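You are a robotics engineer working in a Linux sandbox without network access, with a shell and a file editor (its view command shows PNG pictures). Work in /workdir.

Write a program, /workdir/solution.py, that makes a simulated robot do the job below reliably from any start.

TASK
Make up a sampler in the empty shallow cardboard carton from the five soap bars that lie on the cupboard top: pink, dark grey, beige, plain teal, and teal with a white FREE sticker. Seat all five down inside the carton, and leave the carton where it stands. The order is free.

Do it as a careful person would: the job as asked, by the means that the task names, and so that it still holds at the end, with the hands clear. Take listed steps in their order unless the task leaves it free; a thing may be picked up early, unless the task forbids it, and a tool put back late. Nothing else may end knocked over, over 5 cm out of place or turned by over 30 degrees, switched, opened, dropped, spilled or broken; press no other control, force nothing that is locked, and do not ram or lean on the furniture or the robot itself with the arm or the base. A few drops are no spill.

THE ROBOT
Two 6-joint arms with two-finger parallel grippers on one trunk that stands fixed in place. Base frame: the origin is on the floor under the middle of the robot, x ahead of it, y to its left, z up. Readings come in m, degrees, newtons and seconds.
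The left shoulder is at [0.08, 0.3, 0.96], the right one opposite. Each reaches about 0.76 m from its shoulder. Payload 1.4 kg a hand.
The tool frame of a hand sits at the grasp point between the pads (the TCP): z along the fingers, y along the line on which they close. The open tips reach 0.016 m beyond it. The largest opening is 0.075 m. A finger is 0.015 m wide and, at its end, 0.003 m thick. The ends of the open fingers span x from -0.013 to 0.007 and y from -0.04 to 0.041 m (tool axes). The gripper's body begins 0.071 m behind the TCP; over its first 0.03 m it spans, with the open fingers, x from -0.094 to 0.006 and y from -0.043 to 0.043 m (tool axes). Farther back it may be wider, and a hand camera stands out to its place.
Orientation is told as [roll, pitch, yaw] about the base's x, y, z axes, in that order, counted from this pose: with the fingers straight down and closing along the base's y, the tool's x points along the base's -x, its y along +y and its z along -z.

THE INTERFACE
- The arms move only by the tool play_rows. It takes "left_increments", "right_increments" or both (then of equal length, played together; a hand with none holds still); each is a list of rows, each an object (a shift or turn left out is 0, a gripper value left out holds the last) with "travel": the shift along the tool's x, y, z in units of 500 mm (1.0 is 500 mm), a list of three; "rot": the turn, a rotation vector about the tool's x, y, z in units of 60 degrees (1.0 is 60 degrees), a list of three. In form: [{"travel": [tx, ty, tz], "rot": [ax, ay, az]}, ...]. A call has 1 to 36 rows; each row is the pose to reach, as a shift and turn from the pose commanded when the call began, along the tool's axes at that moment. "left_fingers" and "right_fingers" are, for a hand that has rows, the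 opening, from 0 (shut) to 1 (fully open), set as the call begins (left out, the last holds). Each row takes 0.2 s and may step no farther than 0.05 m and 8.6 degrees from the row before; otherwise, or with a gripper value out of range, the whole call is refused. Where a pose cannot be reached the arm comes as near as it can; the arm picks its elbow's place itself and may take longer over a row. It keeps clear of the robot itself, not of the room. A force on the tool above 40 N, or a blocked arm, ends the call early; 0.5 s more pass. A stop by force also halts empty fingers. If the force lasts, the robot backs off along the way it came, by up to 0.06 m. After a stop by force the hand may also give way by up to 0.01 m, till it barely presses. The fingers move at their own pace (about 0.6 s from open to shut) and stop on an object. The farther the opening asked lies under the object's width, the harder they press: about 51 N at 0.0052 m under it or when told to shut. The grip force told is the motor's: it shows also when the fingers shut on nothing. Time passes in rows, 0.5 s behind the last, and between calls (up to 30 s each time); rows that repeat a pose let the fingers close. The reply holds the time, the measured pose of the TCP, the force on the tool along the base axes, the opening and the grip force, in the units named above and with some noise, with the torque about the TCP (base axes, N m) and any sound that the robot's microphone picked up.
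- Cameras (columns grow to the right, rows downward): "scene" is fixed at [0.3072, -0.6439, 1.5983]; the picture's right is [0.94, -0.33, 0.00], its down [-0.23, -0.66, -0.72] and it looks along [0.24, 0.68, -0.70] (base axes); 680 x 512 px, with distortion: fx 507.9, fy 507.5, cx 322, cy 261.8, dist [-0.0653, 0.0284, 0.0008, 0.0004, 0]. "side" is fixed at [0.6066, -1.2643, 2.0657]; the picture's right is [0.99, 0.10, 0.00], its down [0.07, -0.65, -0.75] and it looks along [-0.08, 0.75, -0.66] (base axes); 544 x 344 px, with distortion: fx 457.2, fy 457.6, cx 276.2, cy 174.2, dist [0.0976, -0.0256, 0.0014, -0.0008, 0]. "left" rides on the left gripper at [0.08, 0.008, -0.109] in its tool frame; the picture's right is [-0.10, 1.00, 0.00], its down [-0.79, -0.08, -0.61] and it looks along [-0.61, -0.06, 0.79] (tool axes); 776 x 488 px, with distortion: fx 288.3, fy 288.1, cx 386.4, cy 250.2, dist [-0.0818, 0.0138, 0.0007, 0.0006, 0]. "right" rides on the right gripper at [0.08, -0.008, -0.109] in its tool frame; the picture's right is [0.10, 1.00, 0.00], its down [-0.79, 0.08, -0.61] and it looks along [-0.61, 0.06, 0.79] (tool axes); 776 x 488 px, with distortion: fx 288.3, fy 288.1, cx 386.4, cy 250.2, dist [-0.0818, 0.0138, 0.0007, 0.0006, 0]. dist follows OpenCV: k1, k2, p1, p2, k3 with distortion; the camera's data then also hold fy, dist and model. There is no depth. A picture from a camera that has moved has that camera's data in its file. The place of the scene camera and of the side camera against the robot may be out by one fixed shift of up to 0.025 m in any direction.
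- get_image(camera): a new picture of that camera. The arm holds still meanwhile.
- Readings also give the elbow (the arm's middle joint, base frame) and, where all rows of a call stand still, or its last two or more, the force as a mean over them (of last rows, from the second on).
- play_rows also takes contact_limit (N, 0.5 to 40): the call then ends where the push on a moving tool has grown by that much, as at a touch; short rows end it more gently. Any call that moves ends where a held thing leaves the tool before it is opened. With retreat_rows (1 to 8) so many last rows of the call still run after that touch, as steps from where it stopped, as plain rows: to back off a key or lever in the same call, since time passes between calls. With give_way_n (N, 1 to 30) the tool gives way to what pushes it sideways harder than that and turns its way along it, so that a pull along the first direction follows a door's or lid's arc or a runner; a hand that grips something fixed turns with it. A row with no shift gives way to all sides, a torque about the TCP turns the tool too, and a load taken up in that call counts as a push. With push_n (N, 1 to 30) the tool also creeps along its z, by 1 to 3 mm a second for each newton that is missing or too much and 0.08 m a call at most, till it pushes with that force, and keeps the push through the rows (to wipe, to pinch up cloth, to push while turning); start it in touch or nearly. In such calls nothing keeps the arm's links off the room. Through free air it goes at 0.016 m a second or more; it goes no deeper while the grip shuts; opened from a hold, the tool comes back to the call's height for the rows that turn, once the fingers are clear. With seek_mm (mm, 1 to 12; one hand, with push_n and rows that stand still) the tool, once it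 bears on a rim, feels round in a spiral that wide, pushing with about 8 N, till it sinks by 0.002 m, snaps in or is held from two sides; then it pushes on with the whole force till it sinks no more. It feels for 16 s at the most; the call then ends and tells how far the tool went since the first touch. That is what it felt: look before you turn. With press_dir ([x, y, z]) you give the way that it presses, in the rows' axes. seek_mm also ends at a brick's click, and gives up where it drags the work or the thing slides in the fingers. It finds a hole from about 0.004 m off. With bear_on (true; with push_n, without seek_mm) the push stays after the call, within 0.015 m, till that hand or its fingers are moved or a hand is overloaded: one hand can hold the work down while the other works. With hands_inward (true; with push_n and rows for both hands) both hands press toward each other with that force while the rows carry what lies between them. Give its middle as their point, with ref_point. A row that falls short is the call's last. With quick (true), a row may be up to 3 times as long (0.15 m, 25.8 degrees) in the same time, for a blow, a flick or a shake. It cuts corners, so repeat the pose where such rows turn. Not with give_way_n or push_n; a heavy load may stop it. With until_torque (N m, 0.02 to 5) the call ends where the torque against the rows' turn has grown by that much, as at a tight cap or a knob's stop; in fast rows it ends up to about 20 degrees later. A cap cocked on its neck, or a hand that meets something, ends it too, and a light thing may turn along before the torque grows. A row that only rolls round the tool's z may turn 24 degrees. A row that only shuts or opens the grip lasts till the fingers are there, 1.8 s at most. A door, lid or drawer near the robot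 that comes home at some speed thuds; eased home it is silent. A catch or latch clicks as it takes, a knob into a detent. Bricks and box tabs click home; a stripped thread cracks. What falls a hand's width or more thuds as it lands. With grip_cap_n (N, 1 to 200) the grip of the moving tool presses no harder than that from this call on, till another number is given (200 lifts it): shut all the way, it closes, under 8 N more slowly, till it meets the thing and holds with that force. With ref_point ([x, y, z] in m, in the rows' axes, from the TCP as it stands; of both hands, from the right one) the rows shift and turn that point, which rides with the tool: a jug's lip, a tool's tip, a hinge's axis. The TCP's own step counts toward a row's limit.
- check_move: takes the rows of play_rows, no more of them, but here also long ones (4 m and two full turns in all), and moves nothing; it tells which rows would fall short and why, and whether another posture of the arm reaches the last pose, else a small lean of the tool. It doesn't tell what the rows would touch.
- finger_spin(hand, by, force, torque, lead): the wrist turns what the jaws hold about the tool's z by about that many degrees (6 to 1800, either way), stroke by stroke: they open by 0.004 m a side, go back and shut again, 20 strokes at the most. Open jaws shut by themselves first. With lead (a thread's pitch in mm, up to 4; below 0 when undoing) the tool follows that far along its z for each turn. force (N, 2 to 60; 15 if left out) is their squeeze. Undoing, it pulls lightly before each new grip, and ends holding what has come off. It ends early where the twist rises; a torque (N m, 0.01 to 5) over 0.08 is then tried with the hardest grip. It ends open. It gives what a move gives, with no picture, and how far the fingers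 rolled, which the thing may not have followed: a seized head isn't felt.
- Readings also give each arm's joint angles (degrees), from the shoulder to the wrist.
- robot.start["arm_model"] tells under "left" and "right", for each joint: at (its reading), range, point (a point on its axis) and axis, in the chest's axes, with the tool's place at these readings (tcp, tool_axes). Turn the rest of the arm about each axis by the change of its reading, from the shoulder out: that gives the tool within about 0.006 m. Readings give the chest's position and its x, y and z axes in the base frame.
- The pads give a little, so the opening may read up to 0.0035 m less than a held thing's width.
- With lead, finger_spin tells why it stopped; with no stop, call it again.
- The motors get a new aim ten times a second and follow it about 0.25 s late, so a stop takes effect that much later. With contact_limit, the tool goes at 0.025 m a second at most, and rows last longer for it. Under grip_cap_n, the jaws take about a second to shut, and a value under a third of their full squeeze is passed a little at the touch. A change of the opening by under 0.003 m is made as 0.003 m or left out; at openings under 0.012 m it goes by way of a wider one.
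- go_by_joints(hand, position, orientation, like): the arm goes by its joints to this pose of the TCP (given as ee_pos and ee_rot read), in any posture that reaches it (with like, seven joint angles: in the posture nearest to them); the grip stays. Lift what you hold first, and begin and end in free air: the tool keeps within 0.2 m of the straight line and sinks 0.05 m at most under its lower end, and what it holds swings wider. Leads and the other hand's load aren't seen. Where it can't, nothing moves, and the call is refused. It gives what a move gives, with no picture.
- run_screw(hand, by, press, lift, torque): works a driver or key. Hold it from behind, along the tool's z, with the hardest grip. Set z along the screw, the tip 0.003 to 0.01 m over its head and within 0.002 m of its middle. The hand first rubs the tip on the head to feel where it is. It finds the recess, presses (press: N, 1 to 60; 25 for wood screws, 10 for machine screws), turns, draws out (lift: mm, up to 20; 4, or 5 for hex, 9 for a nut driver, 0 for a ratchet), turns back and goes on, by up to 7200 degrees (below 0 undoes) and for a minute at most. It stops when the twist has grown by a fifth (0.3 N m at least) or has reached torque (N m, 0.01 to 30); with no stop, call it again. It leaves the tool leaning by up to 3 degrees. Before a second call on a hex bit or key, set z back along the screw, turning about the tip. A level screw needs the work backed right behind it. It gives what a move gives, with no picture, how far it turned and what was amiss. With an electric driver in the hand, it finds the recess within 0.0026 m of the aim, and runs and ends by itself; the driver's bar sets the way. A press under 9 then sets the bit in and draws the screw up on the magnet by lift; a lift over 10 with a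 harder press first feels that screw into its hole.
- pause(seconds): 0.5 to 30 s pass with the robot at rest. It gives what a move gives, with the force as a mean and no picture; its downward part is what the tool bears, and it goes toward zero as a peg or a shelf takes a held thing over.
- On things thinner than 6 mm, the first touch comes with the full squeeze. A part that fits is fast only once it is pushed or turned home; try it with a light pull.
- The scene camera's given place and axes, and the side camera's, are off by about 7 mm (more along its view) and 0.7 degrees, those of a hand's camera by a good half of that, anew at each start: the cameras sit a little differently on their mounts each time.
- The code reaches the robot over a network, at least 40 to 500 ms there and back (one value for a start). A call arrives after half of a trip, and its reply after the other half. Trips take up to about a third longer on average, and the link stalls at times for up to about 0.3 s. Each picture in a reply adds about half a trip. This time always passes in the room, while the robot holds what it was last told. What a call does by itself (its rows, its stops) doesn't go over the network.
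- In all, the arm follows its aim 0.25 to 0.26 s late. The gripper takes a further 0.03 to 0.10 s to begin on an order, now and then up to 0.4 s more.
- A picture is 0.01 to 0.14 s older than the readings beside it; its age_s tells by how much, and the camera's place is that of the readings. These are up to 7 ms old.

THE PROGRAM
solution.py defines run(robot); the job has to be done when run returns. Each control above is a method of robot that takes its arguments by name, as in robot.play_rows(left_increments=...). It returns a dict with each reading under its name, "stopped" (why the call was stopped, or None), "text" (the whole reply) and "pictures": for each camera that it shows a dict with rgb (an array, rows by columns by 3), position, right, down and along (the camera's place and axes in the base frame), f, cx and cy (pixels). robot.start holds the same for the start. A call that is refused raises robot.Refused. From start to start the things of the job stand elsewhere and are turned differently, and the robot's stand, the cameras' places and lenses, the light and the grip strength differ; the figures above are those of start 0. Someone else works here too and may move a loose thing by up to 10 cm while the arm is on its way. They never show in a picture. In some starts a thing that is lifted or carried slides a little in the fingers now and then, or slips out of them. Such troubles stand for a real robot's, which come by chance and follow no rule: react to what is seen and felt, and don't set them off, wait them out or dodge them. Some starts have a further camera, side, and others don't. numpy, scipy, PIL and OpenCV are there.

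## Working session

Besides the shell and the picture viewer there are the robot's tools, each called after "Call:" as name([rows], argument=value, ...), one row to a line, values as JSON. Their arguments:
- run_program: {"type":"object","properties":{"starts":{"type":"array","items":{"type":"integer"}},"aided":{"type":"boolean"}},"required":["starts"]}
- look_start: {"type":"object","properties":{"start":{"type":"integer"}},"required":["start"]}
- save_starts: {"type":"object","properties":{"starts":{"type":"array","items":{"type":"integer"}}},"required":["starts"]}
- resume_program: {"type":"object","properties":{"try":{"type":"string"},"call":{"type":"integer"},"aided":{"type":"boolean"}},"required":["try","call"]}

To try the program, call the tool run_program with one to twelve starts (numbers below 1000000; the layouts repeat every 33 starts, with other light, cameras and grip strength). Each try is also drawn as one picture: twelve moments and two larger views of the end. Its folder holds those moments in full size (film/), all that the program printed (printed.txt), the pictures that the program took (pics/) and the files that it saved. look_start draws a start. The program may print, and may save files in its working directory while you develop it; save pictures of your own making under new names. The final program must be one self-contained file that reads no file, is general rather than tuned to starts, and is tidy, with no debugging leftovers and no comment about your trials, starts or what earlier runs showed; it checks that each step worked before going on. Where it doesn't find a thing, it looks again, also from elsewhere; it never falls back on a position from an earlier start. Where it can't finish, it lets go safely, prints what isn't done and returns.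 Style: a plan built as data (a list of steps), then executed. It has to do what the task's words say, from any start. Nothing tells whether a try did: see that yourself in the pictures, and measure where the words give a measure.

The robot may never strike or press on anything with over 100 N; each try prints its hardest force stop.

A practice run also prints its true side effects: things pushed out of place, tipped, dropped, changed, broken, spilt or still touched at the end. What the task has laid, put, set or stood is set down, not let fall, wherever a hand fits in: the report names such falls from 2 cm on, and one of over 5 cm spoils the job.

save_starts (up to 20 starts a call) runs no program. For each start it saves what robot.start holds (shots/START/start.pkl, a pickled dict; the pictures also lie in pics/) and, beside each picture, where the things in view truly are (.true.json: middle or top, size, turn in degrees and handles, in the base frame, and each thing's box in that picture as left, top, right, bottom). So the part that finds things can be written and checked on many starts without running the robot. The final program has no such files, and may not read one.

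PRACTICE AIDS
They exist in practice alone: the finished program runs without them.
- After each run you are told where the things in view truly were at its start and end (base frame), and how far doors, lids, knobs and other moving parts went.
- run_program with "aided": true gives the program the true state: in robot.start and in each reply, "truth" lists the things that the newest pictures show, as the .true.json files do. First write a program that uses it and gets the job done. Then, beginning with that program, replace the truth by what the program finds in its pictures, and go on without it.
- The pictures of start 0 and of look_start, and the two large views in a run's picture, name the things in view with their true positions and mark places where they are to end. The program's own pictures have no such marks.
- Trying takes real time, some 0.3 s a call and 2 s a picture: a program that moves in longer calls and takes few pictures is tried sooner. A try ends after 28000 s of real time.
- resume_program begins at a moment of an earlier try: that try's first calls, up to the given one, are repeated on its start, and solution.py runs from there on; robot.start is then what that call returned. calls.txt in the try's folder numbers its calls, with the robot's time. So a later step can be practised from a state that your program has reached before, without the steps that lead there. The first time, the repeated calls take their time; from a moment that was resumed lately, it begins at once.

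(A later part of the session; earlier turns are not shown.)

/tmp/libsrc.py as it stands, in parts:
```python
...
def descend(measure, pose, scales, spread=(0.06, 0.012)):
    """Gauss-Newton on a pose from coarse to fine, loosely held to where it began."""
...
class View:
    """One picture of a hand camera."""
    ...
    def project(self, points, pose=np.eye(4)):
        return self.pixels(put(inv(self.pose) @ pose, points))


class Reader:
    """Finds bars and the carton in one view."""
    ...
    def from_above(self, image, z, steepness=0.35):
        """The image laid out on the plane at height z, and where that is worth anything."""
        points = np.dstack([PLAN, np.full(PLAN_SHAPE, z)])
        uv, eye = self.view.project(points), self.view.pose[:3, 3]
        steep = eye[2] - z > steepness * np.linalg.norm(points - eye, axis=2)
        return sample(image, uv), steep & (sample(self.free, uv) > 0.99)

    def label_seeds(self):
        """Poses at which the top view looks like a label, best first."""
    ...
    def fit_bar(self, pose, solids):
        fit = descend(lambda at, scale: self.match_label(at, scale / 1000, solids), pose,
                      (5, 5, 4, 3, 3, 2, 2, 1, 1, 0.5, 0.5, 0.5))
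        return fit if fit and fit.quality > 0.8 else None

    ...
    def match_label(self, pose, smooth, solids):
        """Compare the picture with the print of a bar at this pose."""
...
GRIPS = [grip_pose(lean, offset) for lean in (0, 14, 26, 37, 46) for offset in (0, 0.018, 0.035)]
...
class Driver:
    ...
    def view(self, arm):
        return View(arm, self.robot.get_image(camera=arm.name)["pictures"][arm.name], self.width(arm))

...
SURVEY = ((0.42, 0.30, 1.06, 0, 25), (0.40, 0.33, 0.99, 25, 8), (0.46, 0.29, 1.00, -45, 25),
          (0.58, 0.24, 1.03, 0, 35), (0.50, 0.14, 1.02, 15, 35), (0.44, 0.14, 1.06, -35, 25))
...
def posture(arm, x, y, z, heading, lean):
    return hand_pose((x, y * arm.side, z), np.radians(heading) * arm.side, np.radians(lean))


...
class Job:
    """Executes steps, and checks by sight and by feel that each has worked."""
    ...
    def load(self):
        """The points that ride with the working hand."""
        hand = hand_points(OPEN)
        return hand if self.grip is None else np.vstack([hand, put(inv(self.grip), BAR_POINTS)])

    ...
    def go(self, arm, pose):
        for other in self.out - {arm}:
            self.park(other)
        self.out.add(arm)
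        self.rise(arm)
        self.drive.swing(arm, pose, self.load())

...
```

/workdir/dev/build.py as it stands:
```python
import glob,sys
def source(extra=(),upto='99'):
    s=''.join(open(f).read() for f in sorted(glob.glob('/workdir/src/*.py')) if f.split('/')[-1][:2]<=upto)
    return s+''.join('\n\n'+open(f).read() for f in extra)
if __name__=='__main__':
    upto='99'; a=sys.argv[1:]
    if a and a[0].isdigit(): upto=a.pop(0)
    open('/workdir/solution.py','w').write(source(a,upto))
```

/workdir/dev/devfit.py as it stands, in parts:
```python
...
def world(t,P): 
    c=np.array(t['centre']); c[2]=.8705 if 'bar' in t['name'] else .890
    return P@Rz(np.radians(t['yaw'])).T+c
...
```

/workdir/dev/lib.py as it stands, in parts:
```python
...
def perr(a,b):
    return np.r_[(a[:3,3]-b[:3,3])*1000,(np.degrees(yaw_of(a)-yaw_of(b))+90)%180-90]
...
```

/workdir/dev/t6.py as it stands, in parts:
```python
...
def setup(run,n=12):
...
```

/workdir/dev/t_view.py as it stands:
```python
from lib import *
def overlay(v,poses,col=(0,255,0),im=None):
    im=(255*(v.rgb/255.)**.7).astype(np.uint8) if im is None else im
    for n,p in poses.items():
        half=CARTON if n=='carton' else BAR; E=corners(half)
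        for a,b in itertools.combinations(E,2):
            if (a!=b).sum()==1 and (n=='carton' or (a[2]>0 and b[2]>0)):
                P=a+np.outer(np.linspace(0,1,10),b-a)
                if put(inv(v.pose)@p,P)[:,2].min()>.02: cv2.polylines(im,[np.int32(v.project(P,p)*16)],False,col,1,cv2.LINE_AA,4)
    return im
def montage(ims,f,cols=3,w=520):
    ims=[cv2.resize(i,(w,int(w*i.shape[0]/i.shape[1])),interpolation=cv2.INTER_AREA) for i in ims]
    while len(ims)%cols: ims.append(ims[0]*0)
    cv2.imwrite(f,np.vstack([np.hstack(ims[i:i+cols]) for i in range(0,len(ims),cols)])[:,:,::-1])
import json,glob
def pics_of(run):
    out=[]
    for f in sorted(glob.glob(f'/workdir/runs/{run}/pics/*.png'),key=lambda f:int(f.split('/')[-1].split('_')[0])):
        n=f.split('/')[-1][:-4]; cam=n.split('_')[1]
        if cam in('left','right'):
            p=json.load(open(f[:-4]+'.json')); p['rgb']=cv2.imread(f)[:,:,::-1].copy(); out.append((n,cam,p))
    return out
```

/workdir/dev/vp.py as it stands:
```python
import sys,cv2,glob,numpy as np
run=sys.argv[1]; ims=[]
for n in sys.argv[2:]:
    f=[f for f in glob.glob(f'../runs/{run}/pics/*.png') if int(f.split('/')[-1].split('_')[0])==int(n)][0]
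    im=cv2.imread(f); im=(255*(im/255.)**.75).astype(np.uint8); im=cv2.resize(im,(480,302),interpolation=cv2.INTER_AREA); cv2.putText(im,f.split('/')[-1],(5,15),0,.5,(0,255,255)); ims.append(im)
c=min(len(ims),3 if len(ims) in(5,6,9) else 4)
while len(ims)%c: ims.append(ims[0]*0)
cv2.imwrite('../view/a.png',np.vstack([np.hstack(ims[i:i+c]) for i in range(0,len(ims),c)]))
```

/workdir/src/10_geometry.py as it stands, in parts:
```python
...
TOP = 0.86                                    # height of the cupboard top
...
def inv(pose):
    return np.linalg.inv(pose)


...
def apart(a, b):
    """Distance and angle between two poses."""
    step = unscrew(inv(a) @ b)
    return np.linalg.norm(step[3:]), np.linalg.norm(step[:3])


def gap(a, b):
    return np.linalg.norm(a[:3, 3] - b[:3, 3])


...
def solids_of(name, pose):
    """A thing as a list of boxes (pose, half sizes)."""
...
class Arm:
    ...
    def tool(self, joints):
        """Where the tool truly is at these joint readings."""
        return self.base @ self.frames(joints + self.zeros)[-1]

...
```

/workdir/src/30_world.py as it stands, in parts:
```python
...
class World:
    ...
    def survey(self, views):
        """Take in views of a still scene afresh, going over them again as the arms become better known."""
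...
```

View /workdir/start0/pics/000_scene.png

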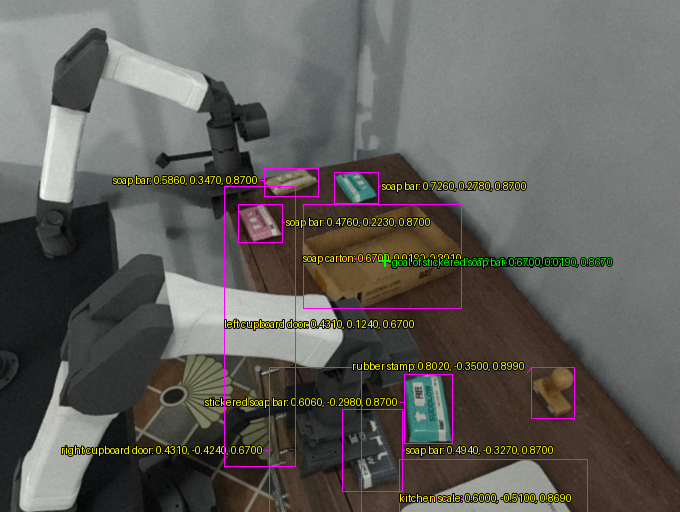

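```bash
cd /workdir; cut -c1-260 runs/009_start0/log.txt | tail -n +151; cat runs/009_start0/printed.txt; ls runs/009_start0 | head -50; cat dev/t6.py | head -40; cd dev; python3 vp.py 009_start0 201 203 207 2>&1 | tail -1
```

```text
  look #479 p0.8 b0.8 s2.3 d+ wob 1.4
  done True (-181,-175,-19|-47) carton (672,14,890|7)
STEP #479 t=623 c:dar:L(46,18)>0(-53,-7,90)
  look #483 p0.7 b1.7 c0.5 s1.8 d1.5 wob 0.5
  look #486 c0.7 d0.9 wob 1.4
  down #489 cost 0.2 lean 46 slack 0.18 -1,-1,-4 -1,0,3 0,0,1 F [-2.5  1.4  1.1]
  up w 0.0605 -1,1,-26
  TROUBLE #492 Trouble the left arm was stopped: stopped in row 6 (left hand): the held thing left the tool; the commanded pose is now the measured one
SURVEY #518 20s ptbcsd pbc tc ptbc ptbc ptbcd ptbcsd pbcd bcsd ptbcs ptbcsd pbcsd p(755,18,874|102) t(732,272,870|-89) b(692,14,874|-79) c(672,14,890|7) s(602,-302,871|68) d(494,-163,871|-43)
PLAN #518 3s c:dar:L(46,35)>0(-58,0,90) c:sti:R(46,35)>1(26,-18,165) s:pla:L([30,30],[-89,-1])>T(17,246,114) c:pla:L(46,18)>1(-71,0,75) 
STEP #518 t=689 c:dar:L(46,35)>0(-58,0,90)
  look #522 p1.2 b1.3 c0.6 s1.8 d1.3 wob 1.1
  look #525 c0.8 d1.3 wob 1.6
  down #528 cost 0.4 lean 46 slack 0.65 0,-1,-1 -1,1,2 0,-1,1 F [ 0.  -0.3  2.3]
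  up w 0.0605 -3,4,-24 -2,3,-9 0,0,3
  look #535 p3.3 b1.8 c1.8 wob 2.7 held None
  look #539 p3.2 b1.5 c1.5 wob 2.8 held None
  down #545 cost 1.8 lean 41 slack 0.09 1,-1,-5 0,0,4 -1,0,-3 1,-1,2 1,0,2 1,-1,-1 F [-1.  -0.3  0. ]
  up w 0.0675 3,-2,-8 0,-1,-3
  look #550 p1.7 b1.4 c0.9 wob 2.2
  look #552 p1.3 t0.7 b1.3 c0.5 s1.7 d+ wob 0.8
  done True (-56,-1,-15|-88) carton (672,14,890|7)
STEP #552 t=738 c:sti:R(46,35)>1(26,-18,165)
  look #556 c1.7 s3.5 wob 3.7
  look #560 c1.3 s2.2 wob 2.4
  down #565 cost 0.4 lean 46 slack 0.30 2,1,1 -1,1,-1 1,-1,9 -1,0,-4 -2,0,-3 F [-2.9  0.1 -1.5]
  up w 0.0605 -1,-2,-1 9,-3,0
  look #571 c2.1 wob 2.9 held None
  look #575 b1.9 c1.6 d1.9 wob 2.5 held None
  down #581 cost 1.7 lean 48 slack 0.01 1,1,-2 0,1,-1 0,0,1 1,1,2 1,1,-1 0,0,-1 F [-11.9  -6.3  -4.6]
  up w 0.0667 0,0,1 0,0,-1
  look #586 c1.5 s+ wob 2.2
  done False (18,-15,5|-16) carton (672,14,890|7)
PLAN #586 0s  LEFT
SURVEY #613 19s stcd scd stc stcdp stcdp stcd stcd scd c stcd stcd scd s(691,1,895|-10) t(732,272,870|-89) c(672,14,890|7) d(616,6,874|-81) p(754,17,874|98) b(692,14,874|-79)
PLAN #613 0s  LEFT
END #614 t=832
Planning anew: the beige is not where it was.
Planning anew: the fingers did not close on the dark grey bar.
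Planning anew: the left arm was stopped: stopped in row 6 (left hand): the held thing left the tool; the commanded pose is now the measured one.
Not seated in the carton: plain teal.
calls.txt
film
film.png
log.txt
pics
printed.txt
solution.py
things100.pkl
things119.pkl
things139.pkl
things174.pkl
things227.pkl
things246.pkl
things264.pkl
things283.pkl
things30.pkl
things301.pkl
things319.pkl
things336.pkl
things354.pkl
things373.pkl
things405.pkl
things447.pkl
things518.pkl
things586.pkl
things613.pkl
things65.pkl
from t_view import *
def setup(run,n=12):
    s=int(run.split('start')[1]); A=pics_of(run); st=dict(ST0); 
    import os
    f=f'../shots/{s}/start.pkl'
    st=pickle.load(open(f,'rb'))
    arms={h:Arm(h,st) for h in('left','right')}; w=World(list(arms.values()))
    P=[p for p in A if not p[0].startswith('000')]
    V=[View(arms[c],p,.075) for n_,c,p in P[:n]]
    return w,arms,V,P
if __name__=='__main__':
    w,arms,V,P=setup(sys.argv[1]); w.survey(V); print({n:p[:3,3] for n,p in w.poses().items()})
    T=layout(int(sys.argv[1].split('start')[1]))
    for v in V:
        r=Reader(v); seeds=r.label_seeds(); o=[]
        for n in NAMES[3:]:
            sd=[x for x in seeds if gap(x,T[n])<.03]
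            f=descend(lambda at,scale:r.match_label(at,scale/1000,[]),sd[0],(5,5,4,3,3,2,2,1,1,.5,.5,.5)) if sd else None
            o.append((len(sd),f and (round(f.quality,2),f.name)))
        print(o)
    montage([overlay(v,w.poses()) for v in V],'../view/a.png',4,420)
```

View /workdir/view/a.png

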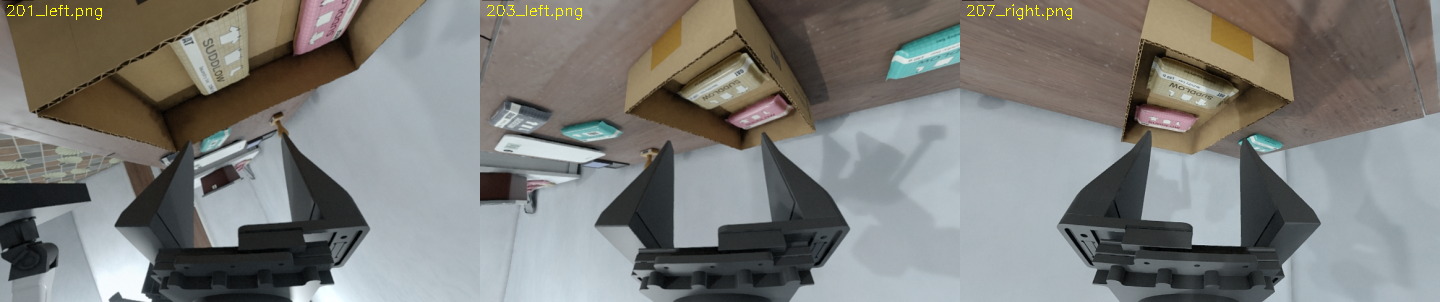

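```bash
cd /workdir/dev; cat t_view.py; df -h /workdir | tail -1; du -sh ../runs; head -5 ../runs/009_start0/calls.txt | cut -c1-200; grep -n get_image ../runs/009_start0/calls.txt | sed -n '13,45p' | cut -c1-60 | tr '\n' ' '; ls ../runs/009_start0/pics/*.png | sed 's/.*\///' | sed -n '17,50p' | tr '\n' ' '
```

```text
from lib import *
def overlay(v,poses,col=(0,255,0),im=None):
    im=(255*(v.rgb/255.)**.7).astype(np.uint8) if im is None else im
    for n,p in poses.items():
        half=CARTON if n=='carton' else BAR; E=corners(half)
        for a,b in itertools.combinations(E,2):
            if (a!=b).sum()==1 and (n=='carton' or (a[2]>0 and b[2]>0)):
                P=a+np.outer(np.linspace(0,1,10),b-a)
                if put(inv(v.pose)@p,P)[:,2].min()>.02: cv2.polylines(im,[np.int32(v.project(P,p)*16)],False,col,1,cv2.LINE_AA,4)
    return im
def montage(ims,f,cols=3,w=520):
    ims=[cv2.resize(i,(w,int(w*i.shape[0]/i.shape[1])),interpolation=cv2.INTER_AREA) for i in ims]
    while len(ims)%cols: ims.append(ims[0]*0)
    cv2.imwrite(f,np.vstack([np.hstack(ims[i:i+cols]) for i in range(0,len(ims),cols)])[:,:,::-1])
import json,glob
def pics_of(run):
    out=[]
    for f in sorted(glob.glob(f'/workdir/runs/{run}/pics/*.png'),key=lambda f:int(f.split('/')[-1].split('_')[0])):
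        n=f.split('/')[-1][:-4]; cam=n.split('_')[1]
        if cam in('left','right'):
            p=json.load(open(f[:-4]+'.json')); p['rgb']=cv2.imread(f)[:,:,::-1].copy(); out.append((n,cam,p))
    return out
/dev/vda        252G  2.0G   80G   3% /
449M	../runs
1 1.8 s play_rows
2 2.9 s play_rows
3 5.2 s play_rows
4 7.0 s play_rows
5 8.0 s play_rows
34:34 78.7 s get_image 37:37 81.8 s get_image 47:47 95.6 s get_image 51:51 99.6 s get_image 63:63 113.6 s get_image 65:65 117.0 s get_image 67:67 127.7 s get_image 82:82 146.7 s get_image 84:84 148.4 s get_image 100:100 171.4 s get_image 103:103 188.2 s get_image 119:119 212.8 s get_image 121:121 220.2 s get_image 139:139 249.0 s get_image 143:143 262.1 s get_image 146:146 265.6 s get_image 157:157 282.4 s get_image 161:161 286.3 s get_image 172:172 299.6 s get_image 174:174 303.0 s get_image 177:177 316.7 s get_image 195:195 344.0 s get_image 197:197 346.0 s get_image 199:199 348.9 s get_image 204:204 358.7 s get_image 206:206 360.7 s get_image 208:208 364.4 s get_image 210:210 367.3 s get_image 212:212 369.1 s get_image 214:214 372.0 s get_image 217:217 377.3 s get_image 219:219 379.4 s get_image 221:221 383.1 s get_image 042_left.png 045_left.png 058_left.png 062_left.png 077_left.png 079_left.png 082_left.png 099_left.png 101_left.png 120_left.png 124_right.png 142_right.png 145_right.png 165_right.png 169_left.png 173_left.png 185_left.png 189_left.png 201_left.png 203_left.png 207_right.png 226_right.png 228_right.png 231_right.png 236_left.png 238_left.png 240_left.png 243_left.png 245_left.png 247_left.png 250_right.png 252_right.png 254_right.png 256_right.png 
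```

```bash
cd /workdir/dev; cat > t11.py <<'E'
from t6 import *
w,arms,V,P=setup('009_start0'); w.survey(V)
D={int(n.split('_')[0]):(c,p) for n,c,p in P}
ims=[]
for k in (58,62,185):
    c,p=D[k]; v=View(arms[c],p,.0605); r=Reader(v)
    grip=GRIPS[12]; tool=arms[c].tool(v.joints); bar=tool@inv(grip)
    log=[]
    def m(at,scale):
        f=r.match_label(at,scale/1000,[]); log.append(f and round(f.quality,2)); return f
    f=descend(m,bar,(5,5,4,3,3,2,2,1,1,.5,.5,.5)); print(k,log)
    im=overlay(v,{'b':bar}); im[r.free==0]//=2; ims.append(im)
T=pickle.load(open('../runs/009_start0/things227.pkl','rb'))
for k in (226,228,231):
    c,p=D[k]; v=View(arms[c],p,.075); r=Reader(v)
    sd=r.label_seeds(); print(k,[(np.round(gap(s,T['beige']),3),round(np.degrees(apart(s,T['beige'])[1]))) for s in sd])
    f=r.fit_bar(T['beige'],solids_of('carton',T['carton'])); print(f and (f.quality,f.name))
    ims.append(overlay(v,T))
montage(ims,'../view/a.png',3,560)
E
python3 t11.py
```

```text
58 [np.float64(0.42), np.float64(0.41), None]
62 [np.float64(0.38), np.float64(0.43), None]
185 [np.float64(0.49), None]
226 [(np.float64(0.011), 1), (np.float64(0.019), 1), (np.float64(0.053), 91), (np.float64(0.03), 179), (np.float64(0.029), 1), (np.float64(0.074), 91), (np.float64(0.133), 81), (np.float64(0.133), 1), (np.float64(0.116), 1), (np.float64(0.116), 141)]
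None
228 [(np.float64(0.011), 1), (np.float64(0.019), 1), (np.float64(0.03), 179), (np.float64(0.058), 89), (np.float64(0.029), 1), (np.float64(0.126), 1), (np.float64(0.046), 179), (np.float64(0.136), 81), (np.float64(0.161), 1), (np.float64(0.089), 171)]
None
231 [(np.float64(0.138), 179), (np.float64(0.009), 1), (np.float64(0.142), 179), (np.float64(0.194), 9), (np.float64(0.184), 9), (np.float64(0.14), 179), (np.float64(0.178), 9), (np.float64(0.12), 1), (np.float64(0.105), 1), (np.float64(0.029), 1)]
None
```

View /workdir/view/a.png

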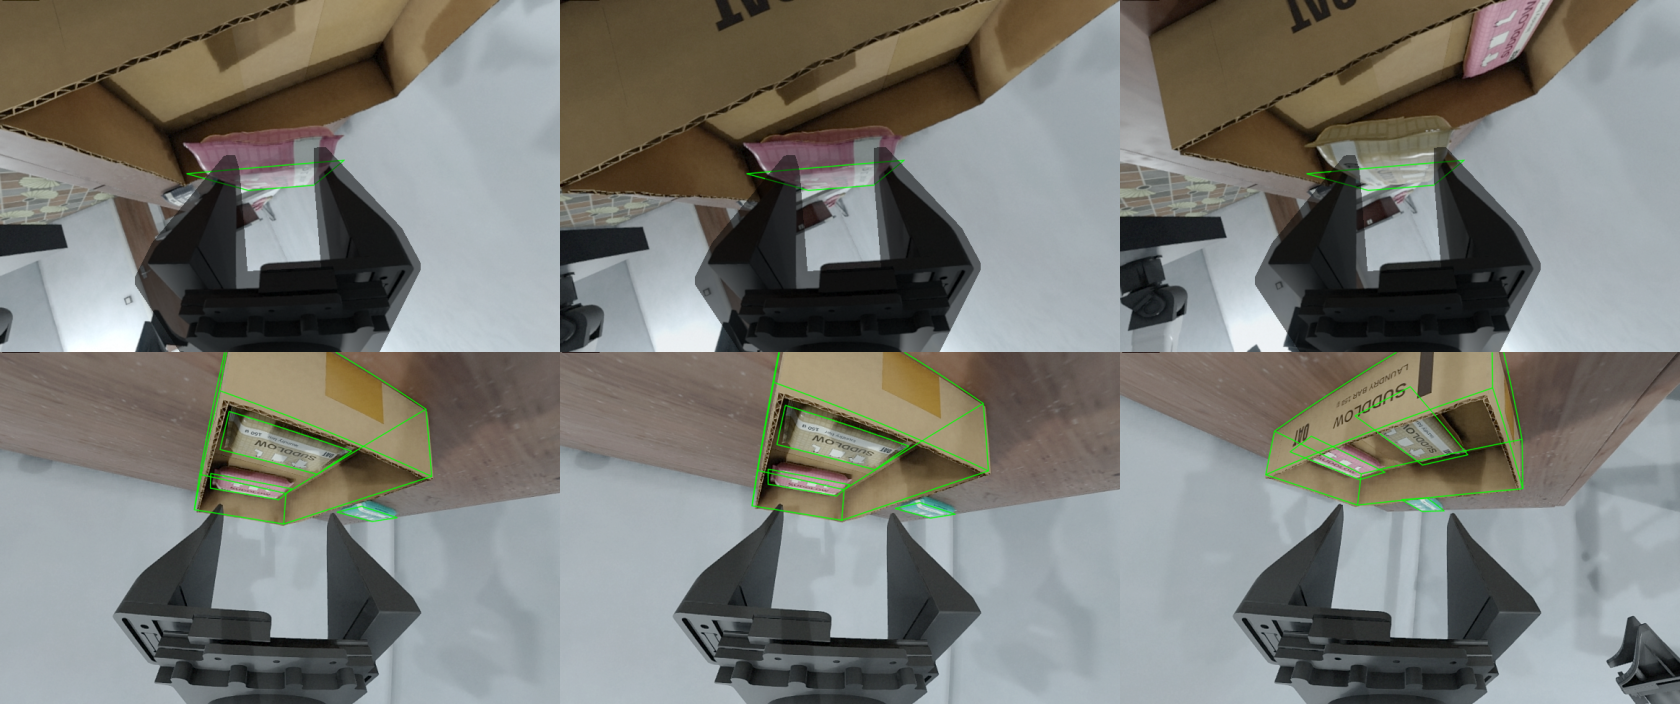

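```bash
cd /workdir/dev; cat > t11.py <<'E'
from t6 import *
w,arms,V,P=setup('009_start0'); w.survey(V)
D={int(n.split('_')[0]):(c,p) for n,c,p in P}
ims=[]
T=pickle.load(open('../runs/009_start0/things227.pkl','rb'))
for k in (207,226,231):
    c,p=D[k]; v=View(arms[c],p,.075); r=Reader(v)
    sd=sorted(r.label_seeds(),key=lambda s:gap(s,T['beige']))[:1]
    for s in [T['beige']]+sd:
      for sol in (solids_of('carton',T['carton']),[]):
        log=[]
        def m(at,scale):
            f=r.match_label(at,scale/1000,sol); log.append(f and float(round(f.quality,2))); return f
        f=descend(m,s,(5,5,4,3,3,2,2,1,1,.5,.5,.5)); print(k,log,f and (f.name,perr(f.pose,T['beige'])))
    im=overlay(v,{'b':T['beige']}); u=v.project(T['beige'][None,:3,3])[0].astype(int)
    ims.append(cv2.resize(im[max(u[1]-70,0):max(u[1]-70,0)+140,u[0]-110:u[0]+110],None,fx=3,fy=3,interpolation=cv2.INTER_CUBIC))
montage(ims,'../view/a.png',3,600)
E
python3 t11.py
```

```text
207 [0.56, 0.56, 0.62, 0.55, 0.58, 0.42, 0.71, 0.89, 0.93, 0.9, 0.89, 0.89] ('beige', array([ 5.66,  8.43,  2.15, -2.35]))
207 [0.56, 0.56, 0.62, 0.55, 0.58, 0.42, 0.71, 0.89, 0.93, 0.9, 0.89, 0.89] ('beige', array([ 5.66,  8.43,  2.15, -2.35]))
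207 [0.47, 0.51, 0.54, 0.62, 0.65, 0.56, 0.56, 0.49, 0.55, 0.47, 0.46, 0.49] ('beige', array([10.57,  5.44, -2.25, -6.61]))
207 [0.47, 0.51, 0.54, 0.62, 0.65, 0.56, 0.56, 0.49, 0.55, 0.47, 0.46, 0.49] ('beige', array([10.57,  5.44, -2.25, -6.61]))
226 [None] None
226 [None] None
226 [0.79, 0.85, 0.85, 0.85, 0.86, 0.85, 0.85, 0.81, 0.83, 0.79, 0.79, 0.8] ('beige', array([0.34, 2.62, 2.89, 0.61]))
226 [0.79, 0.85, 0.85, 0.85, 0.86, 0.85, 0.85, 0.81, 0.83, 0.79, 0.79, 0.8] ('beige', array([0.34, 2.62, 2.89, 0.61]))
231 [None] None
231 [None] None
231 [0.79, 0.89, 0.9, 0.89, 0.9, 0.88, 0.89, 0.86, 0.87, 0.83, 0.84, 0.84] ('beige', array([ 1.63, -1.12,  4.14, -0.76]))
231 [0.76, 0.87, 0.88, 0.88, 0.88, 0.88, 0.88, 0.85, 0.85, 0.81, 0.82, 0.82] ('beige', array([ 2.18, -0.29,  3.46, -0.38]))
```

View /workdir/view/a.png

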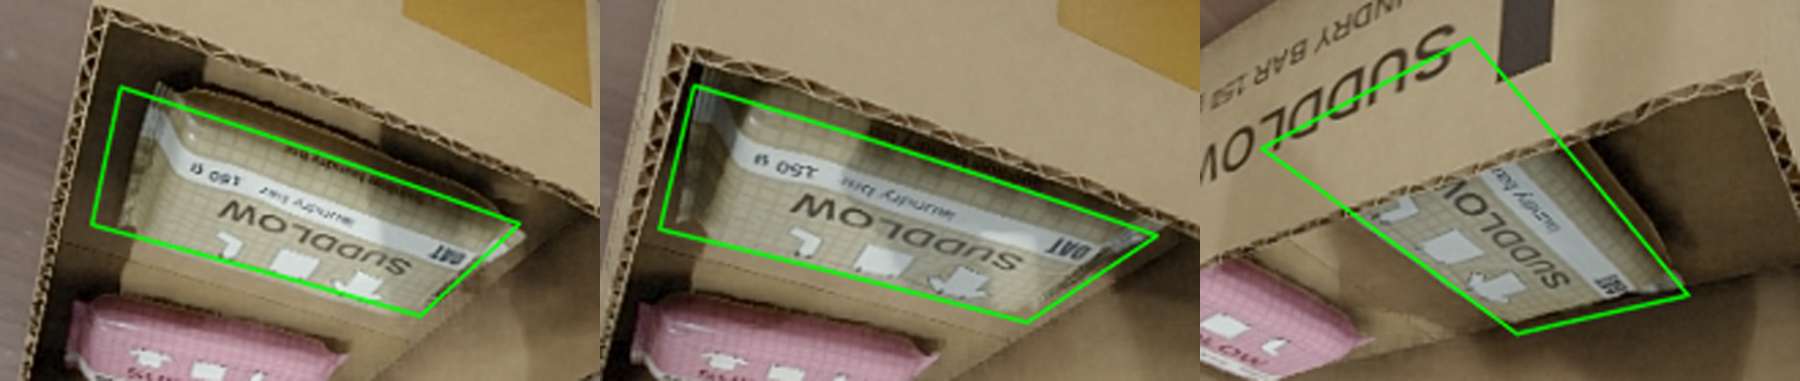

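```bash
cd /workdir/dev; python3 - <<'E'
import json,glob
for s in range(20):
    out={}
    for f in sorted(glob.glob(f'/workdir/shots/{s}/pics/*.true.json')):
        for t in json.load(open(f))['things']:
            if 'soap' not in t['name'] and 'door' not in t['name']: out[t['name']]=t
    print(s,[(n[:7],t['centre'][:2],t.get('yaw')) for n,t in out.items()], [t.get('size') for t in out.values()] if s<2 else '')
E
cat > t11.py <<'E'
from t6 import *
ims=[]
for run in ('009_start0','009_start2','007_start13','007_start14'):
    w,arms,V,P=setup(run); w.survey(V); pickle.dump((w,V),open(f'/tmp/w_{run}.pkl','wb'))
    st=[]
    for v in V:
        r=Reader(v); im,ok=r.from_above(np.float32(v.rgb),TOP,.25); im[~ok]=np.nan; st.append(im)
    m=np.nan_to_num(np.nanmedian(st,0)); ims.append((255*(m[::-1,::-1]/255)**.7).astype(np.uint8))
montage(ims,'../view/a.png',2,800)
E
python3 t11.py 2>&1 | tail -3
```

```text
0 [('kitchen', [0.514, -0.565], None), ('kitchen', [0.6, -0.51], -90.0), ('rubber ', [0.802, -0.35], -90.0)] [None, [0.17, 0.22, 0.018], [0.062, 0.032, 0.078]]
1 [('kitchen', [0.514, -0.515], None), ('kitchen', [0.6, -0.46], -90.0), ('rubber ', [0.802, -0.3], -90.0)] [None, [0.17, 0.22, 0.018], [0.062, 0.032, 0.078]]
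2 [('kitchen', [0.5, -0.56], -90.0), ('kitchen', [0.414, -0.615], None), ('rubber ', [0.702, -0.4], -90.0)] 
3 [('kitchen', [0.464, -0.615], None), ('kitchen', [0.55, -0.56], -90.0)] 
4 [('kitchen', [0.6, -0.56], -90.0), ('kitchen', [0.514, -0.615], None), ('rubber ', [0.802, -0.4], -90.0)] 
5 [('kitchen', [0.514, -0.515], None), ('kitchen', [0.6, -0.46], -90.0), ('rubber ', [0.802, -0.3], -90.0)] 
6 [('kitchen', [0.55, -0.51], -90.0), ('kitchen', [0.464, -0.565], None), ('rubber ', [0.752, -0.35], -90.0)] 
7 [('kitchen', [0.414, -0.515], None), ('kitchen', [0.5, -0.46], -90.0), ('rubber ', [0.702, -0.3], -90.0)] 
8 [('kitchen', [0.55, -0.56], -90.0), ('kitchen', [0.464, -0.615], None), ('rubber ', [0.752, -0.4], -90.0)] 
9 [('kitchen', [0.55, -0.56], -90.0), ('kitchen', [0.464, -0.615], None), ('rubber ', [0.752, -0.4], -90.0)] 
10 [('kitchen', [0.464, -0.515], None), ('kitchen', [0.55, -0.46], -90.0), ('rubber ', [0.752, -0.3], -90.0)] 
11 [('kitchen', [0.55, -0.51], -90.0), ('kitchen', [0.464, -0.565], None), ('rubber ', [0.752, -0.35], -90.0)] 
12 [('kitchen', [0.55, -0.51], -90.0), ('kitchen', [0.464, -0.565], None), ('rubber ', [0.752, -0.35], -90.0)] 
13 [('kitchen', [0.55, -0.51], -90.0), ('kitchen', [0.464, -0.565], None), ('rubber ', [0.752, -0.35], -90.0)] 
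14 [('kitchen', [0.55, -0.51], -90.0), ('rubber ', [0.752, -0.35], -90.0)] 
15 [('kitchen', [0.464, -0.565], None), ('kitchen', [0.55, -0.51], -90.0), ('rubber ', [0.752, -0.35], -90.0)] 
16 [('kitchen', [0.514, -0.515], None), ('kitchen', [0.6, -0.46], -90.0), ('rubber ', [0.802, -0.3], -90.0)] 
17 [('kitchen', [0.6, -0.56], -90.0), ('kitchen', [0.514, -0.615], None), ('rubber ', [0.802, -0.4], -90.0)] 
18 [('kitchen', [0.55, -0.56], -90.0), ('kitchen', [0.464, -0.615], None), ('rubber ', [0.752, -0.4], -90.0)] 
19 [('kitchen', [0.5, -0.56], -90.0), ('kitchen', [0.414, -0.615], None), ('rubber ', [0.702, -0.4], -90.0)] 
    view, arm = views[0], views[0].arm
                ~~~~~^^^
IndexError: list index out of range
```

View /workdir/view/a.png

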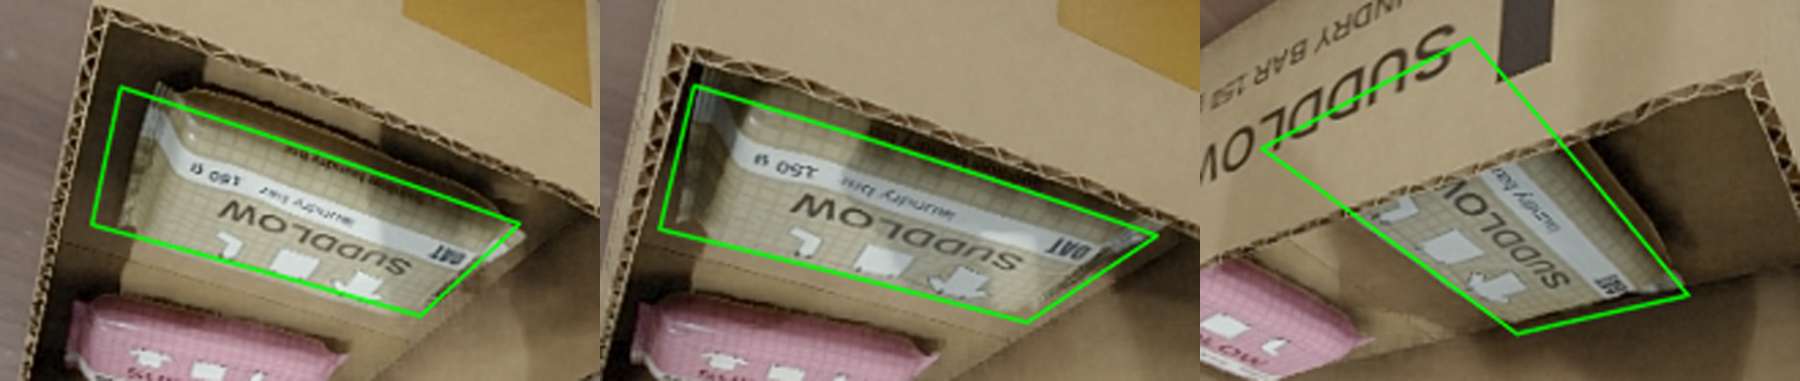

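```bash
cd /workdir/dev; cat > x5.py <<'E'
def run(robot):
    job = Job(robot)
    for arm in job.world.arms:
        for pose in SURVEY:
            job.go(arm, posture(arm, *pose))
            job.drive.view(arm)
E
python3 build.py x5.py
```

```text
(no output)
```

Call:
run_program(starts=[1,3,5,7,10,16,17,19], aided=true)

```text
start 1: the program ran to its end; ended at 43 s after 30 calls; force stops 0; side effects: none; picture: runs/011_start1/film.png
truly, at the start (base frame, m): soap bar middle [0.512, 0.26, 0.87], turned -177.0 degrees; soap carton middle [0.556, 0.073, 0.891], turned 22.0 degrees; soap bar middle [0.549, -0.297, 0.87], turned 13.0 degrees; soap bar middle [0.518, 0.374, 0.87], turned -15.0 degrees; soap bar middle [0.681, 0.368, 0.87], turned -26.0 degrees; stickered soap bar middle [0.527, -0.132, 0.87], turned 12.0 degrees; right cupboard door middle [0.431, -0.374, 0.67], turned to 0.0 degrees (shut 0.0, open 108.0); kitchen scale tare button middle [0.514, -0.515, 0.879], slid to -0.0 (shut 0.0, open 0.002); kitchen scale middle [0.6, -0.46, 0.869], turned -90.0 degrees; rubber stamp middle [0.802, -0.3, 0.899], turned -90.0 degrees
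truly, at the end (base frame, m): soap bar middle [0.512, 0.26, 0.87], turned -177.0 degrees; soap carton middle [0.556, 0.073, 0.891], turned 22.0 degrees; soap bar middle [0.549, -0.297, 0.87], turned 13.0 degrees; soap bar middle [0.518, 0.374, 0.87], turned -15.0 degrees; soap bar middle [0.681, 0.368, 0.87], turned -26.0 degrees; stickered soap bar middle [0.527, -0.132, 0.87], turned 12.0 degrees; kitchen scale middle [0.6, -0.46, 0.869], turned -90.0 degrees; kitchen scale tare button middle [0.514, -0.515, 0.879], slid to -0.0 (shut 0.0, open 0.002); rubber stamp middle [0.802, -0.3, 0.899], turned -90.0 degrees
truly, parts that move: right cupboard door turns from 0 (shut) to 108 (open) degrees: 0 at the start, 0 to 0 on the way, 0 at the end; kitchen scale tare button slides from 0 (shut) to 2 (open) mm: -0 at the start, -0 to -0 on the way, -0 at the end; left cupboard door turns from 0 (shut) to 108 (open) degrees: 0 at the start, 0 to 0 on the way, 0 at the end

start 3: the program ran to its end; ended at 45 s after 30 calls; force stops 0; side effects: none; picture: runs/011_start3/film.png
truly, at the start (base frame, m): soap bar middle [0.529, 0.178, 0.87], turned -31.0 degrees; soap carton middle [0.623, -0.024, 0.891], turned 10.0 degrees; soap bar middle [0.447, -0.351, 0.87], turned -107.0 degrees; soap bar middle [0.545, 0.29, 0.87], turned 5.0 degrees; soap bar middle [0.66, 0.196, 0.87], turned -78.0 degrees; stickered soap bar middle [0.439, -0.224, 0.87], turned -173.0 degrees; right cupboard door middle [0.381, -0.474, 0.67], turned to 0.0 degrees (shut 0.0, open 108.0); left cupboard door middle [0.381, 0.074, 0.67], turned to 0.0 degrees (shut 0.0, open 108.0); kitchen scale tare button middle [0.464, -0.615, 0.879], slid to -0.0 (shut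 0.0, open 0.002); kitchen scale middle [0.55, -0.56, 0.869], turned -90.0 degrees
truly, at the end (base frame, m): soap bar middle [0.529, 0.178, 0.87], turned -31.0 degrees; soap carton middle [0.623, -0.024, 0.891], turned 10.0 degrees; soap bar middle [0.447, -0.351, 0.87], turned -107.0 degrees; soap bar middle [0.545, 0.29, 0.87], turned 5.0 degrees; soap bar middle [0.66, 0.196, 0.87], turned -78.0 degrees; stickered soap bar middle [0.439, -0.224, 0.87], turned -173.0 degrees; rubber stamp middle [0.752, -0.4, 0.899], turned -90.0 degrees; left cupboard door middle [0.381, 0.074, 0.67], turned to 0.0 degrees (shut 0.0, open 108.0)
truly, parts that move: right cupboard door turns from 0 (shut) to 108 (open) degrees: 0 at the start, 0 to 0 on the way, 0 at the end; left cupboard door turns from 0 (shut) to 108 (open) degrees: 0 at the start, 0 to 0 on the way, 0 at the end; kitchen scale tare button slides from 0 (shut) to 2 (open) mm: -0 at the start, -0 to -0 on the way, -0 at the end

start 5: the program ran to its end; ended at 50 s after 30 calls; force stops 0; side effects: none; picture: runs/011_start5/film.png
truly, at the start (base frame, m): soap bar middle [0.522, 0.295, 0.87], turned -82.0 degrees; soap carton middle [0.615, 0.079, 0.891], turned -93.0 degrees; soap bar middle [0.518, -0.272, 0.87], turned -63.0 degrees; soap bar middle [0.515, 0.411, 0.87], turned -14.0 degrees; soap bar middle [0.688, 0.297, 0.87], turned 87.0 degrees; stickered soap bar middle [0.53, -0.15, 0.87], turned 0.0 degrees; right cupboard door middle [0.431, -0.374, 0.67], turned to 0.0 degrees (shut 0.0, open 108.0); kitchen scale tare button middle [0.514, -0.515, 0.879], slid to -0.0 (shut 0.0, open 0.002); kitchen scale middle [0.6, -0.46, 0.869], turned -90.0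 degrees; rubber stamp middle [0.802, -0.3, 0.899], turned -90.0 degrees
truly, at the end (base frame, m): soap bar middle [0.522, 0.295, 0.87], turned -82.0 degrees; soap carton middle [0.615, 0.079, 0.891], turned -93.0 degrees; soap bar middle [0.518, -0.272, 0.87], turned -63.0 degrees; soap bar middle [0.515, 0.411, 0.87], turned -14.0 degrees; soap bar middle [0.688, 0.297, 0.87], turned 87.0 degrees; stickered soap bar middle [0.53, -0.15, 0.87], turned 0.0 degrees; kitchen scale middle [0.6, -0.46, 0.869], turned -90.0 degrees; kitchen scale tare button middle [0.514, -0.515, 0.879], slid to -0.0 (shut 0.0, open 0.002); rubber stamp middle [0.802, -0.3, 0.899], turned -90.0 degrees
truly, parts that move: right cupboard door turns from 0 (shut) to 108 (open) degrees: 0 at the start, 0 to 0 on the way, 0 at the end; kitchen scale tare button slides from 0 (shut) to 2 (open) mm: -0 at the start, -0 to -0 on the way, -0 at the end; left cupboard door turns from 0 (shut) to 108 (open) degrees: 0 at the start, 0 to 0 on the way, 0 at the end

start 7: the program ran to its end; ended at 49 s after 30 calls; force stops 0; side effects: none; picture: runs/011_start7/film.png
truly, at the start (base frame, m): soap bar middle [0.441, 0.267, 0.87], turned -129.0 degrees; soap carton middle [0.507, 0.04, 0.891], turned 169.0 degrees; soap bar middle [0.453, -0.273, 0.87], turned -23.0 degrees; soap bar middle [0.419, 0.411, 0.87], turned -30.0 degrees; soap bar middle [0.623, 0.347, 0.87], turned 159.0 degrees; stickered soap bar middle [0.403, -0.134, 0.87], turned -165.0 degrees; right cupboard door middle [0.331, -0.374, 0.67], turned to 0.0 degrees (shut 0.0, open 108.0); kitchen scale tare button middle [0.414, -0.515, 0.879], slid to -0.0 (shut 0.0, open 0.002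); left cupboard door middle [0.331, 0.174, 0.67], turned to 0.0 degrees (shut 0.0, open 108.0); kitchen scale middle [0.5, -0.46, 0.869], turned -90.0 degrees; rubber stamp middle [0.702, -0.3, 0.899], turned -90.0 degrees
truly, at the end (base frame, m): soap bar middle [0.441, 0.267, 0.87], turned -129.0 degrees; soap carton middle [0.507, 0.04, 0.891], turned 169.0 degrees; soap bar middle [0.453, -0.273, 0.87], turned -23.0 degrees; soap bar middle [0.419, 0.411, 0.87], turned -30.0 degrees; soap bar middle [0.623, 0.347, 0.87], turned 159.0 degrees; stickered soap bar middle [0.403, -0.134, 0.87], turned -165.0 degrees; rubber stamp middle [0.702, -0.3, 0.899], turned -90.0 degrees; kitchen scale middle [0.5, -0.46, 0.869], turned -90.0 degrees; kitchen scale tare button middle [0.414, -0.515, 0.879], slid to -0.0 (shut 0.0, open 0.002)
truly, parts that move: right cupboard door turns from 0 (shut) to 108 (open) degrees: 0 at the start, 0 to 0 on the way, 0 at the end; kitchen scale tare button slides from 0 (shut) to 2 (open) mm: -0 at the start, -0 to -0 on the way, -0 at the end; left cupboard door turns from 0 (shut) to 108 (open) degrees: 0 at the start, 0 to 0 on the way, 0 at the end

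start 10: the program ran to its end; ended at 43 s after 29 calls; force stops 0; side effects: none; picture: runs/011_start10/film.png
truly, at the start (base frame, m): soap bar middle [0.47, 0.27, 0.87], turned 0.0 degrees; soap carton middle [0.504, 0.089, 0.891], turned 151.0 degrees; soap bar middle [0.428, -0.273, 0.87], turned -101.0 degrees; soap bar middle [0.474, 0.366, 0.87], turned -170.0 degrees; soap bar middle [0.692, 0.328, 0.87], turned -171.0 degrees; stickered soap bar middle [0.46, -0.106, 0.87], turned -6.0 degrees; right cupboard door middle [0.381, -0.374, 0.67], turned to 0.0 degrees (shut 0.0, open 108.0); kitchen scale tare button middle [0.464, -0.515, 0.879], slid to -0.0 (shut 0.0, open 0.002); kitchen scale middle [0.55, -0.46, 0.869], turned -90.0 degrees; rubber stamp middle [0.752, -0.3, 0.899], turned -90.0 degrees
truly, at the end (base frame, m): soap bar middle [0.47, 0.27, 0.87], turned 0.0 degrees; soap carton middle [0.504, 0.089, 0.891], turned 151.0 degrees; soap bar middle [0.428, -0.273, 0.87], turned -101.0 degrees; soap bar middle [0.474, 0.366, 0.87], turned -170.0 degrees; soap bar middle [0.692, 0.328, 0.87], turned -171.0 degrees; stickered soap bar middle [0.46, -0.106, 0.87], turned -6.0 degrees; kitchen scale middle [0.55, -0.46, 0.869], turned -90.0 degrees; rubber stamp middle [0.752, -0.3, 0.899], turned -90.0 degrees; kitchen scale tare button middle [0.464, -0.515, 0.879], slid to -0.0 (shut 0.0, open 0.002)
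truly, parts that move: right cupboard door turns from 0 (shut) to 108 (open) degrees: 0 at the start, 0 to 0 on the way, 0 at the end; kitchen scale tare button slides from 0 (shut) to 2 (open) mm: -0 at the start, -0 to -0 on the way, -0 at the end; left cupboard door turns from 0 (shut) to 108 (open) degrees: 0 at the start, 0 to 0 on the way, 0 at the end

start 16: the program ran to its end; ended at 40 s after 30 calls; force stops 0; side effects: none; picture: runs/011_start16/film.png
truly, at the start (base frame, m): soap bar middle [0.535, 0.272, 0.87], turned -156.0 degrees; soap carton middle [0.629, 0.046, 0.891], turned -47.0 degrees; soap bar middle [0.654, -0.289, 0.87], turned 32.0 degrees; soap bar middle [0.523, 0.391, 0.87], turned 5.0 degrees; soap bar middle [0.685, 0.27, 0.87], turned 137.0 degrees; stickered soap bar middle [0.505, -0.267, 0.87], turned -105.0 degrees; right cupboard door middle [0.431, -0.374, 0.67], turned to 0.0 degrees (shut 0.0, open 108.0); kitchen scale tare button middle [0.514, -0.515, 0.879], slid to -0.0 (shut 0.0, open 0.002); left cupboard door middle [0.431, 0.174, 0.67], turned to 0.0 degrees (shut 0.0, open 108.0); kitchen scale middle [0.6, -0.46, 0.869], turned -90.0 degrees; rubber stamp middle [0.802, -0.3, 0.899], turned -90.0 degrees
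truly, at the end (base frame, m): soap bar middle [0.535, 0.272, 0.87], turned -156.0 degrees; soap carton middle [0.629, 0.046, 0.891], turned -47.0 degrees; soap bar middle [0.654, -0.289, 0.87], turned 32.0 degrees; soap bar middle [0.523, 0.391, 0.87], turned 5.0 degrees; soap bar middle [0.685, 0.27, 0.87], turned 137.0 degrees; stickered soap bar middle [0.505, -0.267, 0.87], turned -105.0 degrees; kitchen scale middle [0.6, -0.46, 0.869], turned -90.0 degrees; kitchen scale tare button middle [0.514, -0.515, 0.879], slid to -0.0 (shut 0.0, open 0.002); rubber stamp middle [0.802, -0.3, 0.899], turned -90.0 degrees
truly, parts that move: right cupboard door turns from 0 (shut) to 108 (open) degrees: 0 at the start, 0 to 0 on the way, 0 at the end; kitchen scale tare button slides from 0 (shut) to 2 (open) mm: -0 at the start, -0 to -0 on the way, -0 at the end; left cupboard door turns from 0 (shut) to 108 (open) degrees: 0 at the start, 0 to 0 on the way, 0 at the end

start 17: the program ran to its end; ended at 40 s after 30 calls; force stops 0; side effects: none; picture: runs/011_start17/film.png
truly, at the start (base frame, m): soap bar middle [0.529, 0.18, 0.87], turned 4.0 degrees; soap carton middle [0.69, -0.073, 0.891], turned -20.0 degrees; soap bar middle [0.534, -0.373, 0.87], turned -133.0 degrees; soap bar middle [0.491, 0.311, 0.87], turned 29.0 degrees; soap bar middle [0.698, 0.254, 0.87], turned 136.0 degrees; stickered soap bar middle [0.534, -0.261, 0.87], turned -2.0 degrees; right cupboard door middle [0.431, -0.474, 0.67], turned to 0.0 degrees (shut 0.0, open 108.0); left cupboard door middle [0.431, 0.074, 0.67], turned to 0.0 degrees (shut 0.0, open 108.0); kitchen scale middle [0.6, -0.56, 0.869], turned -90.0 degrees; kitchen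 scale tare button middle [0.514, -0.615, 0.879], slid to -0.0 (shut 0.0, open 0.002); rubber stamp middle [0.802, -0.4, 0.899], turned -90.0 degrees
truly, at the end (base frame, m): soap bar middle [0.529, 0.18, 0.87], turned 4.0 degrees; soap carton middle [0.69, -0.073, 0.891], turned -20.0 degrees; soap bar middle [0.534, -0.373, 0.87], turned -133.0 degrees; soap bar middle [0.491, 0.311, 0.87], turned 29.0 degrees; soap bar middle [0.698, 0.254, 0.87], turned 136.0 degrees; stickered soap bar middle [0.534, -0.261, 0.87], turned -2.0 degrees; left cupboard door middle [0.431, 0.074, 0.67], turned to 0.0 degrees (shut 0.0, open 108.0)
truly, parts that move: right cupboard door turns from 0 (shut) to 108 (open) degrees: 0 at the start, 0 to 0 on the way, 0 at the end; left cupboard door turns from 0 (shut) to 108 (open) degrees: 0 at the start, 0 to 0 on the way, 0 at the end; kitchen scale tare button slides from 0 (shut) to 2 (open) mm: -0 at the start, -0 to -0 on the way, -0 at the end

start 19: the program ran to its end; ended at 38 s after 28 calls; force stops 0; side effects: none; picture: runs/011_start19/film.png
truly, at the start (base frame, m): soap bar middle [0.535, 0.181, 0.87], turned -174.0 degrees; soap carton middle [0.418, -0.098, 0.891], turned -91.0 degrees; soap bar middle [0.562, -0.381, 0.87], turned -100.0 degrees; soap bar middle [0.404, 0.203, 0.87], turned 104.0 degrees; soap bar middle [0.683, 0.185, 0.87], turned -129.0 degrees; stickered soap bar middle [0.399, -0.286, 0.87], turned -4.0 degrees; right cupboard door middle [0.331, -0.474, 0.67], turned to 0.0 degrees (shut 0.0, open 108.0); left cupboard door middle [0.331, 0.074, 0.67], turned to 0.0 degrees (shut 0.0, open 108.0); kitchen scale middle [0.5, -0.56, 0.869], turned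 -90.0 degrees; kitchen scale tare button middle [0.414, -0.615, 0.879], slid to -0.0 (shut 0.0, open 0.002); rubber stamp middle [0.702, -0.4, 0.899], turned -90.0 degrees
truly, at the end (base frame, m): soap bar middle [0.535, 0.181, 0.87], turned -174.0 degrees; soap carton middle [0.418, -0.098, 0.891], turned -91.0 degrees; soap bar middle [0.562, -0.381, 0.87], turned -100.0 degrees; soap bar middle [0.404, 0.203, 0.87], turned 104.0 degrees; soap bar middle [0.683, 0.185, 0.87], turned -129.0 degrees; stickered soap bar middle [0.399, -0.286, 0.87], turned -4.0 degrees; rubber stamp middle [0.702, -0.4, 0.899], turned -90.0 degrees
truly, parts that move: right cupboard door turns from 0 (shut) to 108 (open) degrees: 0 at the start, 0 to 0 on the way, 0 at the end; left cupboard door turns from 0 (shut) to 108 (open) degrees: 0 at the start, 0 to 0 on the way, 0 at the end; kitchen scale tare button slides from 0 (shut) to 2 (open) mm: -0 at the start, -0 to -0 on the way, -0 at the end
```

```bash
ls /workdir/runs
```

```text
002_start0
003_start0
004_start12
004_start14
004_start7
004_start8
005_start0
006_start0
007_start0
007_start13
007_start14
008_start2
009_start0
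009_start2
010_start0
011_start1
011_start10
011_start16
011_start17
011_start19
011_start3
011_start5
011_start7
```

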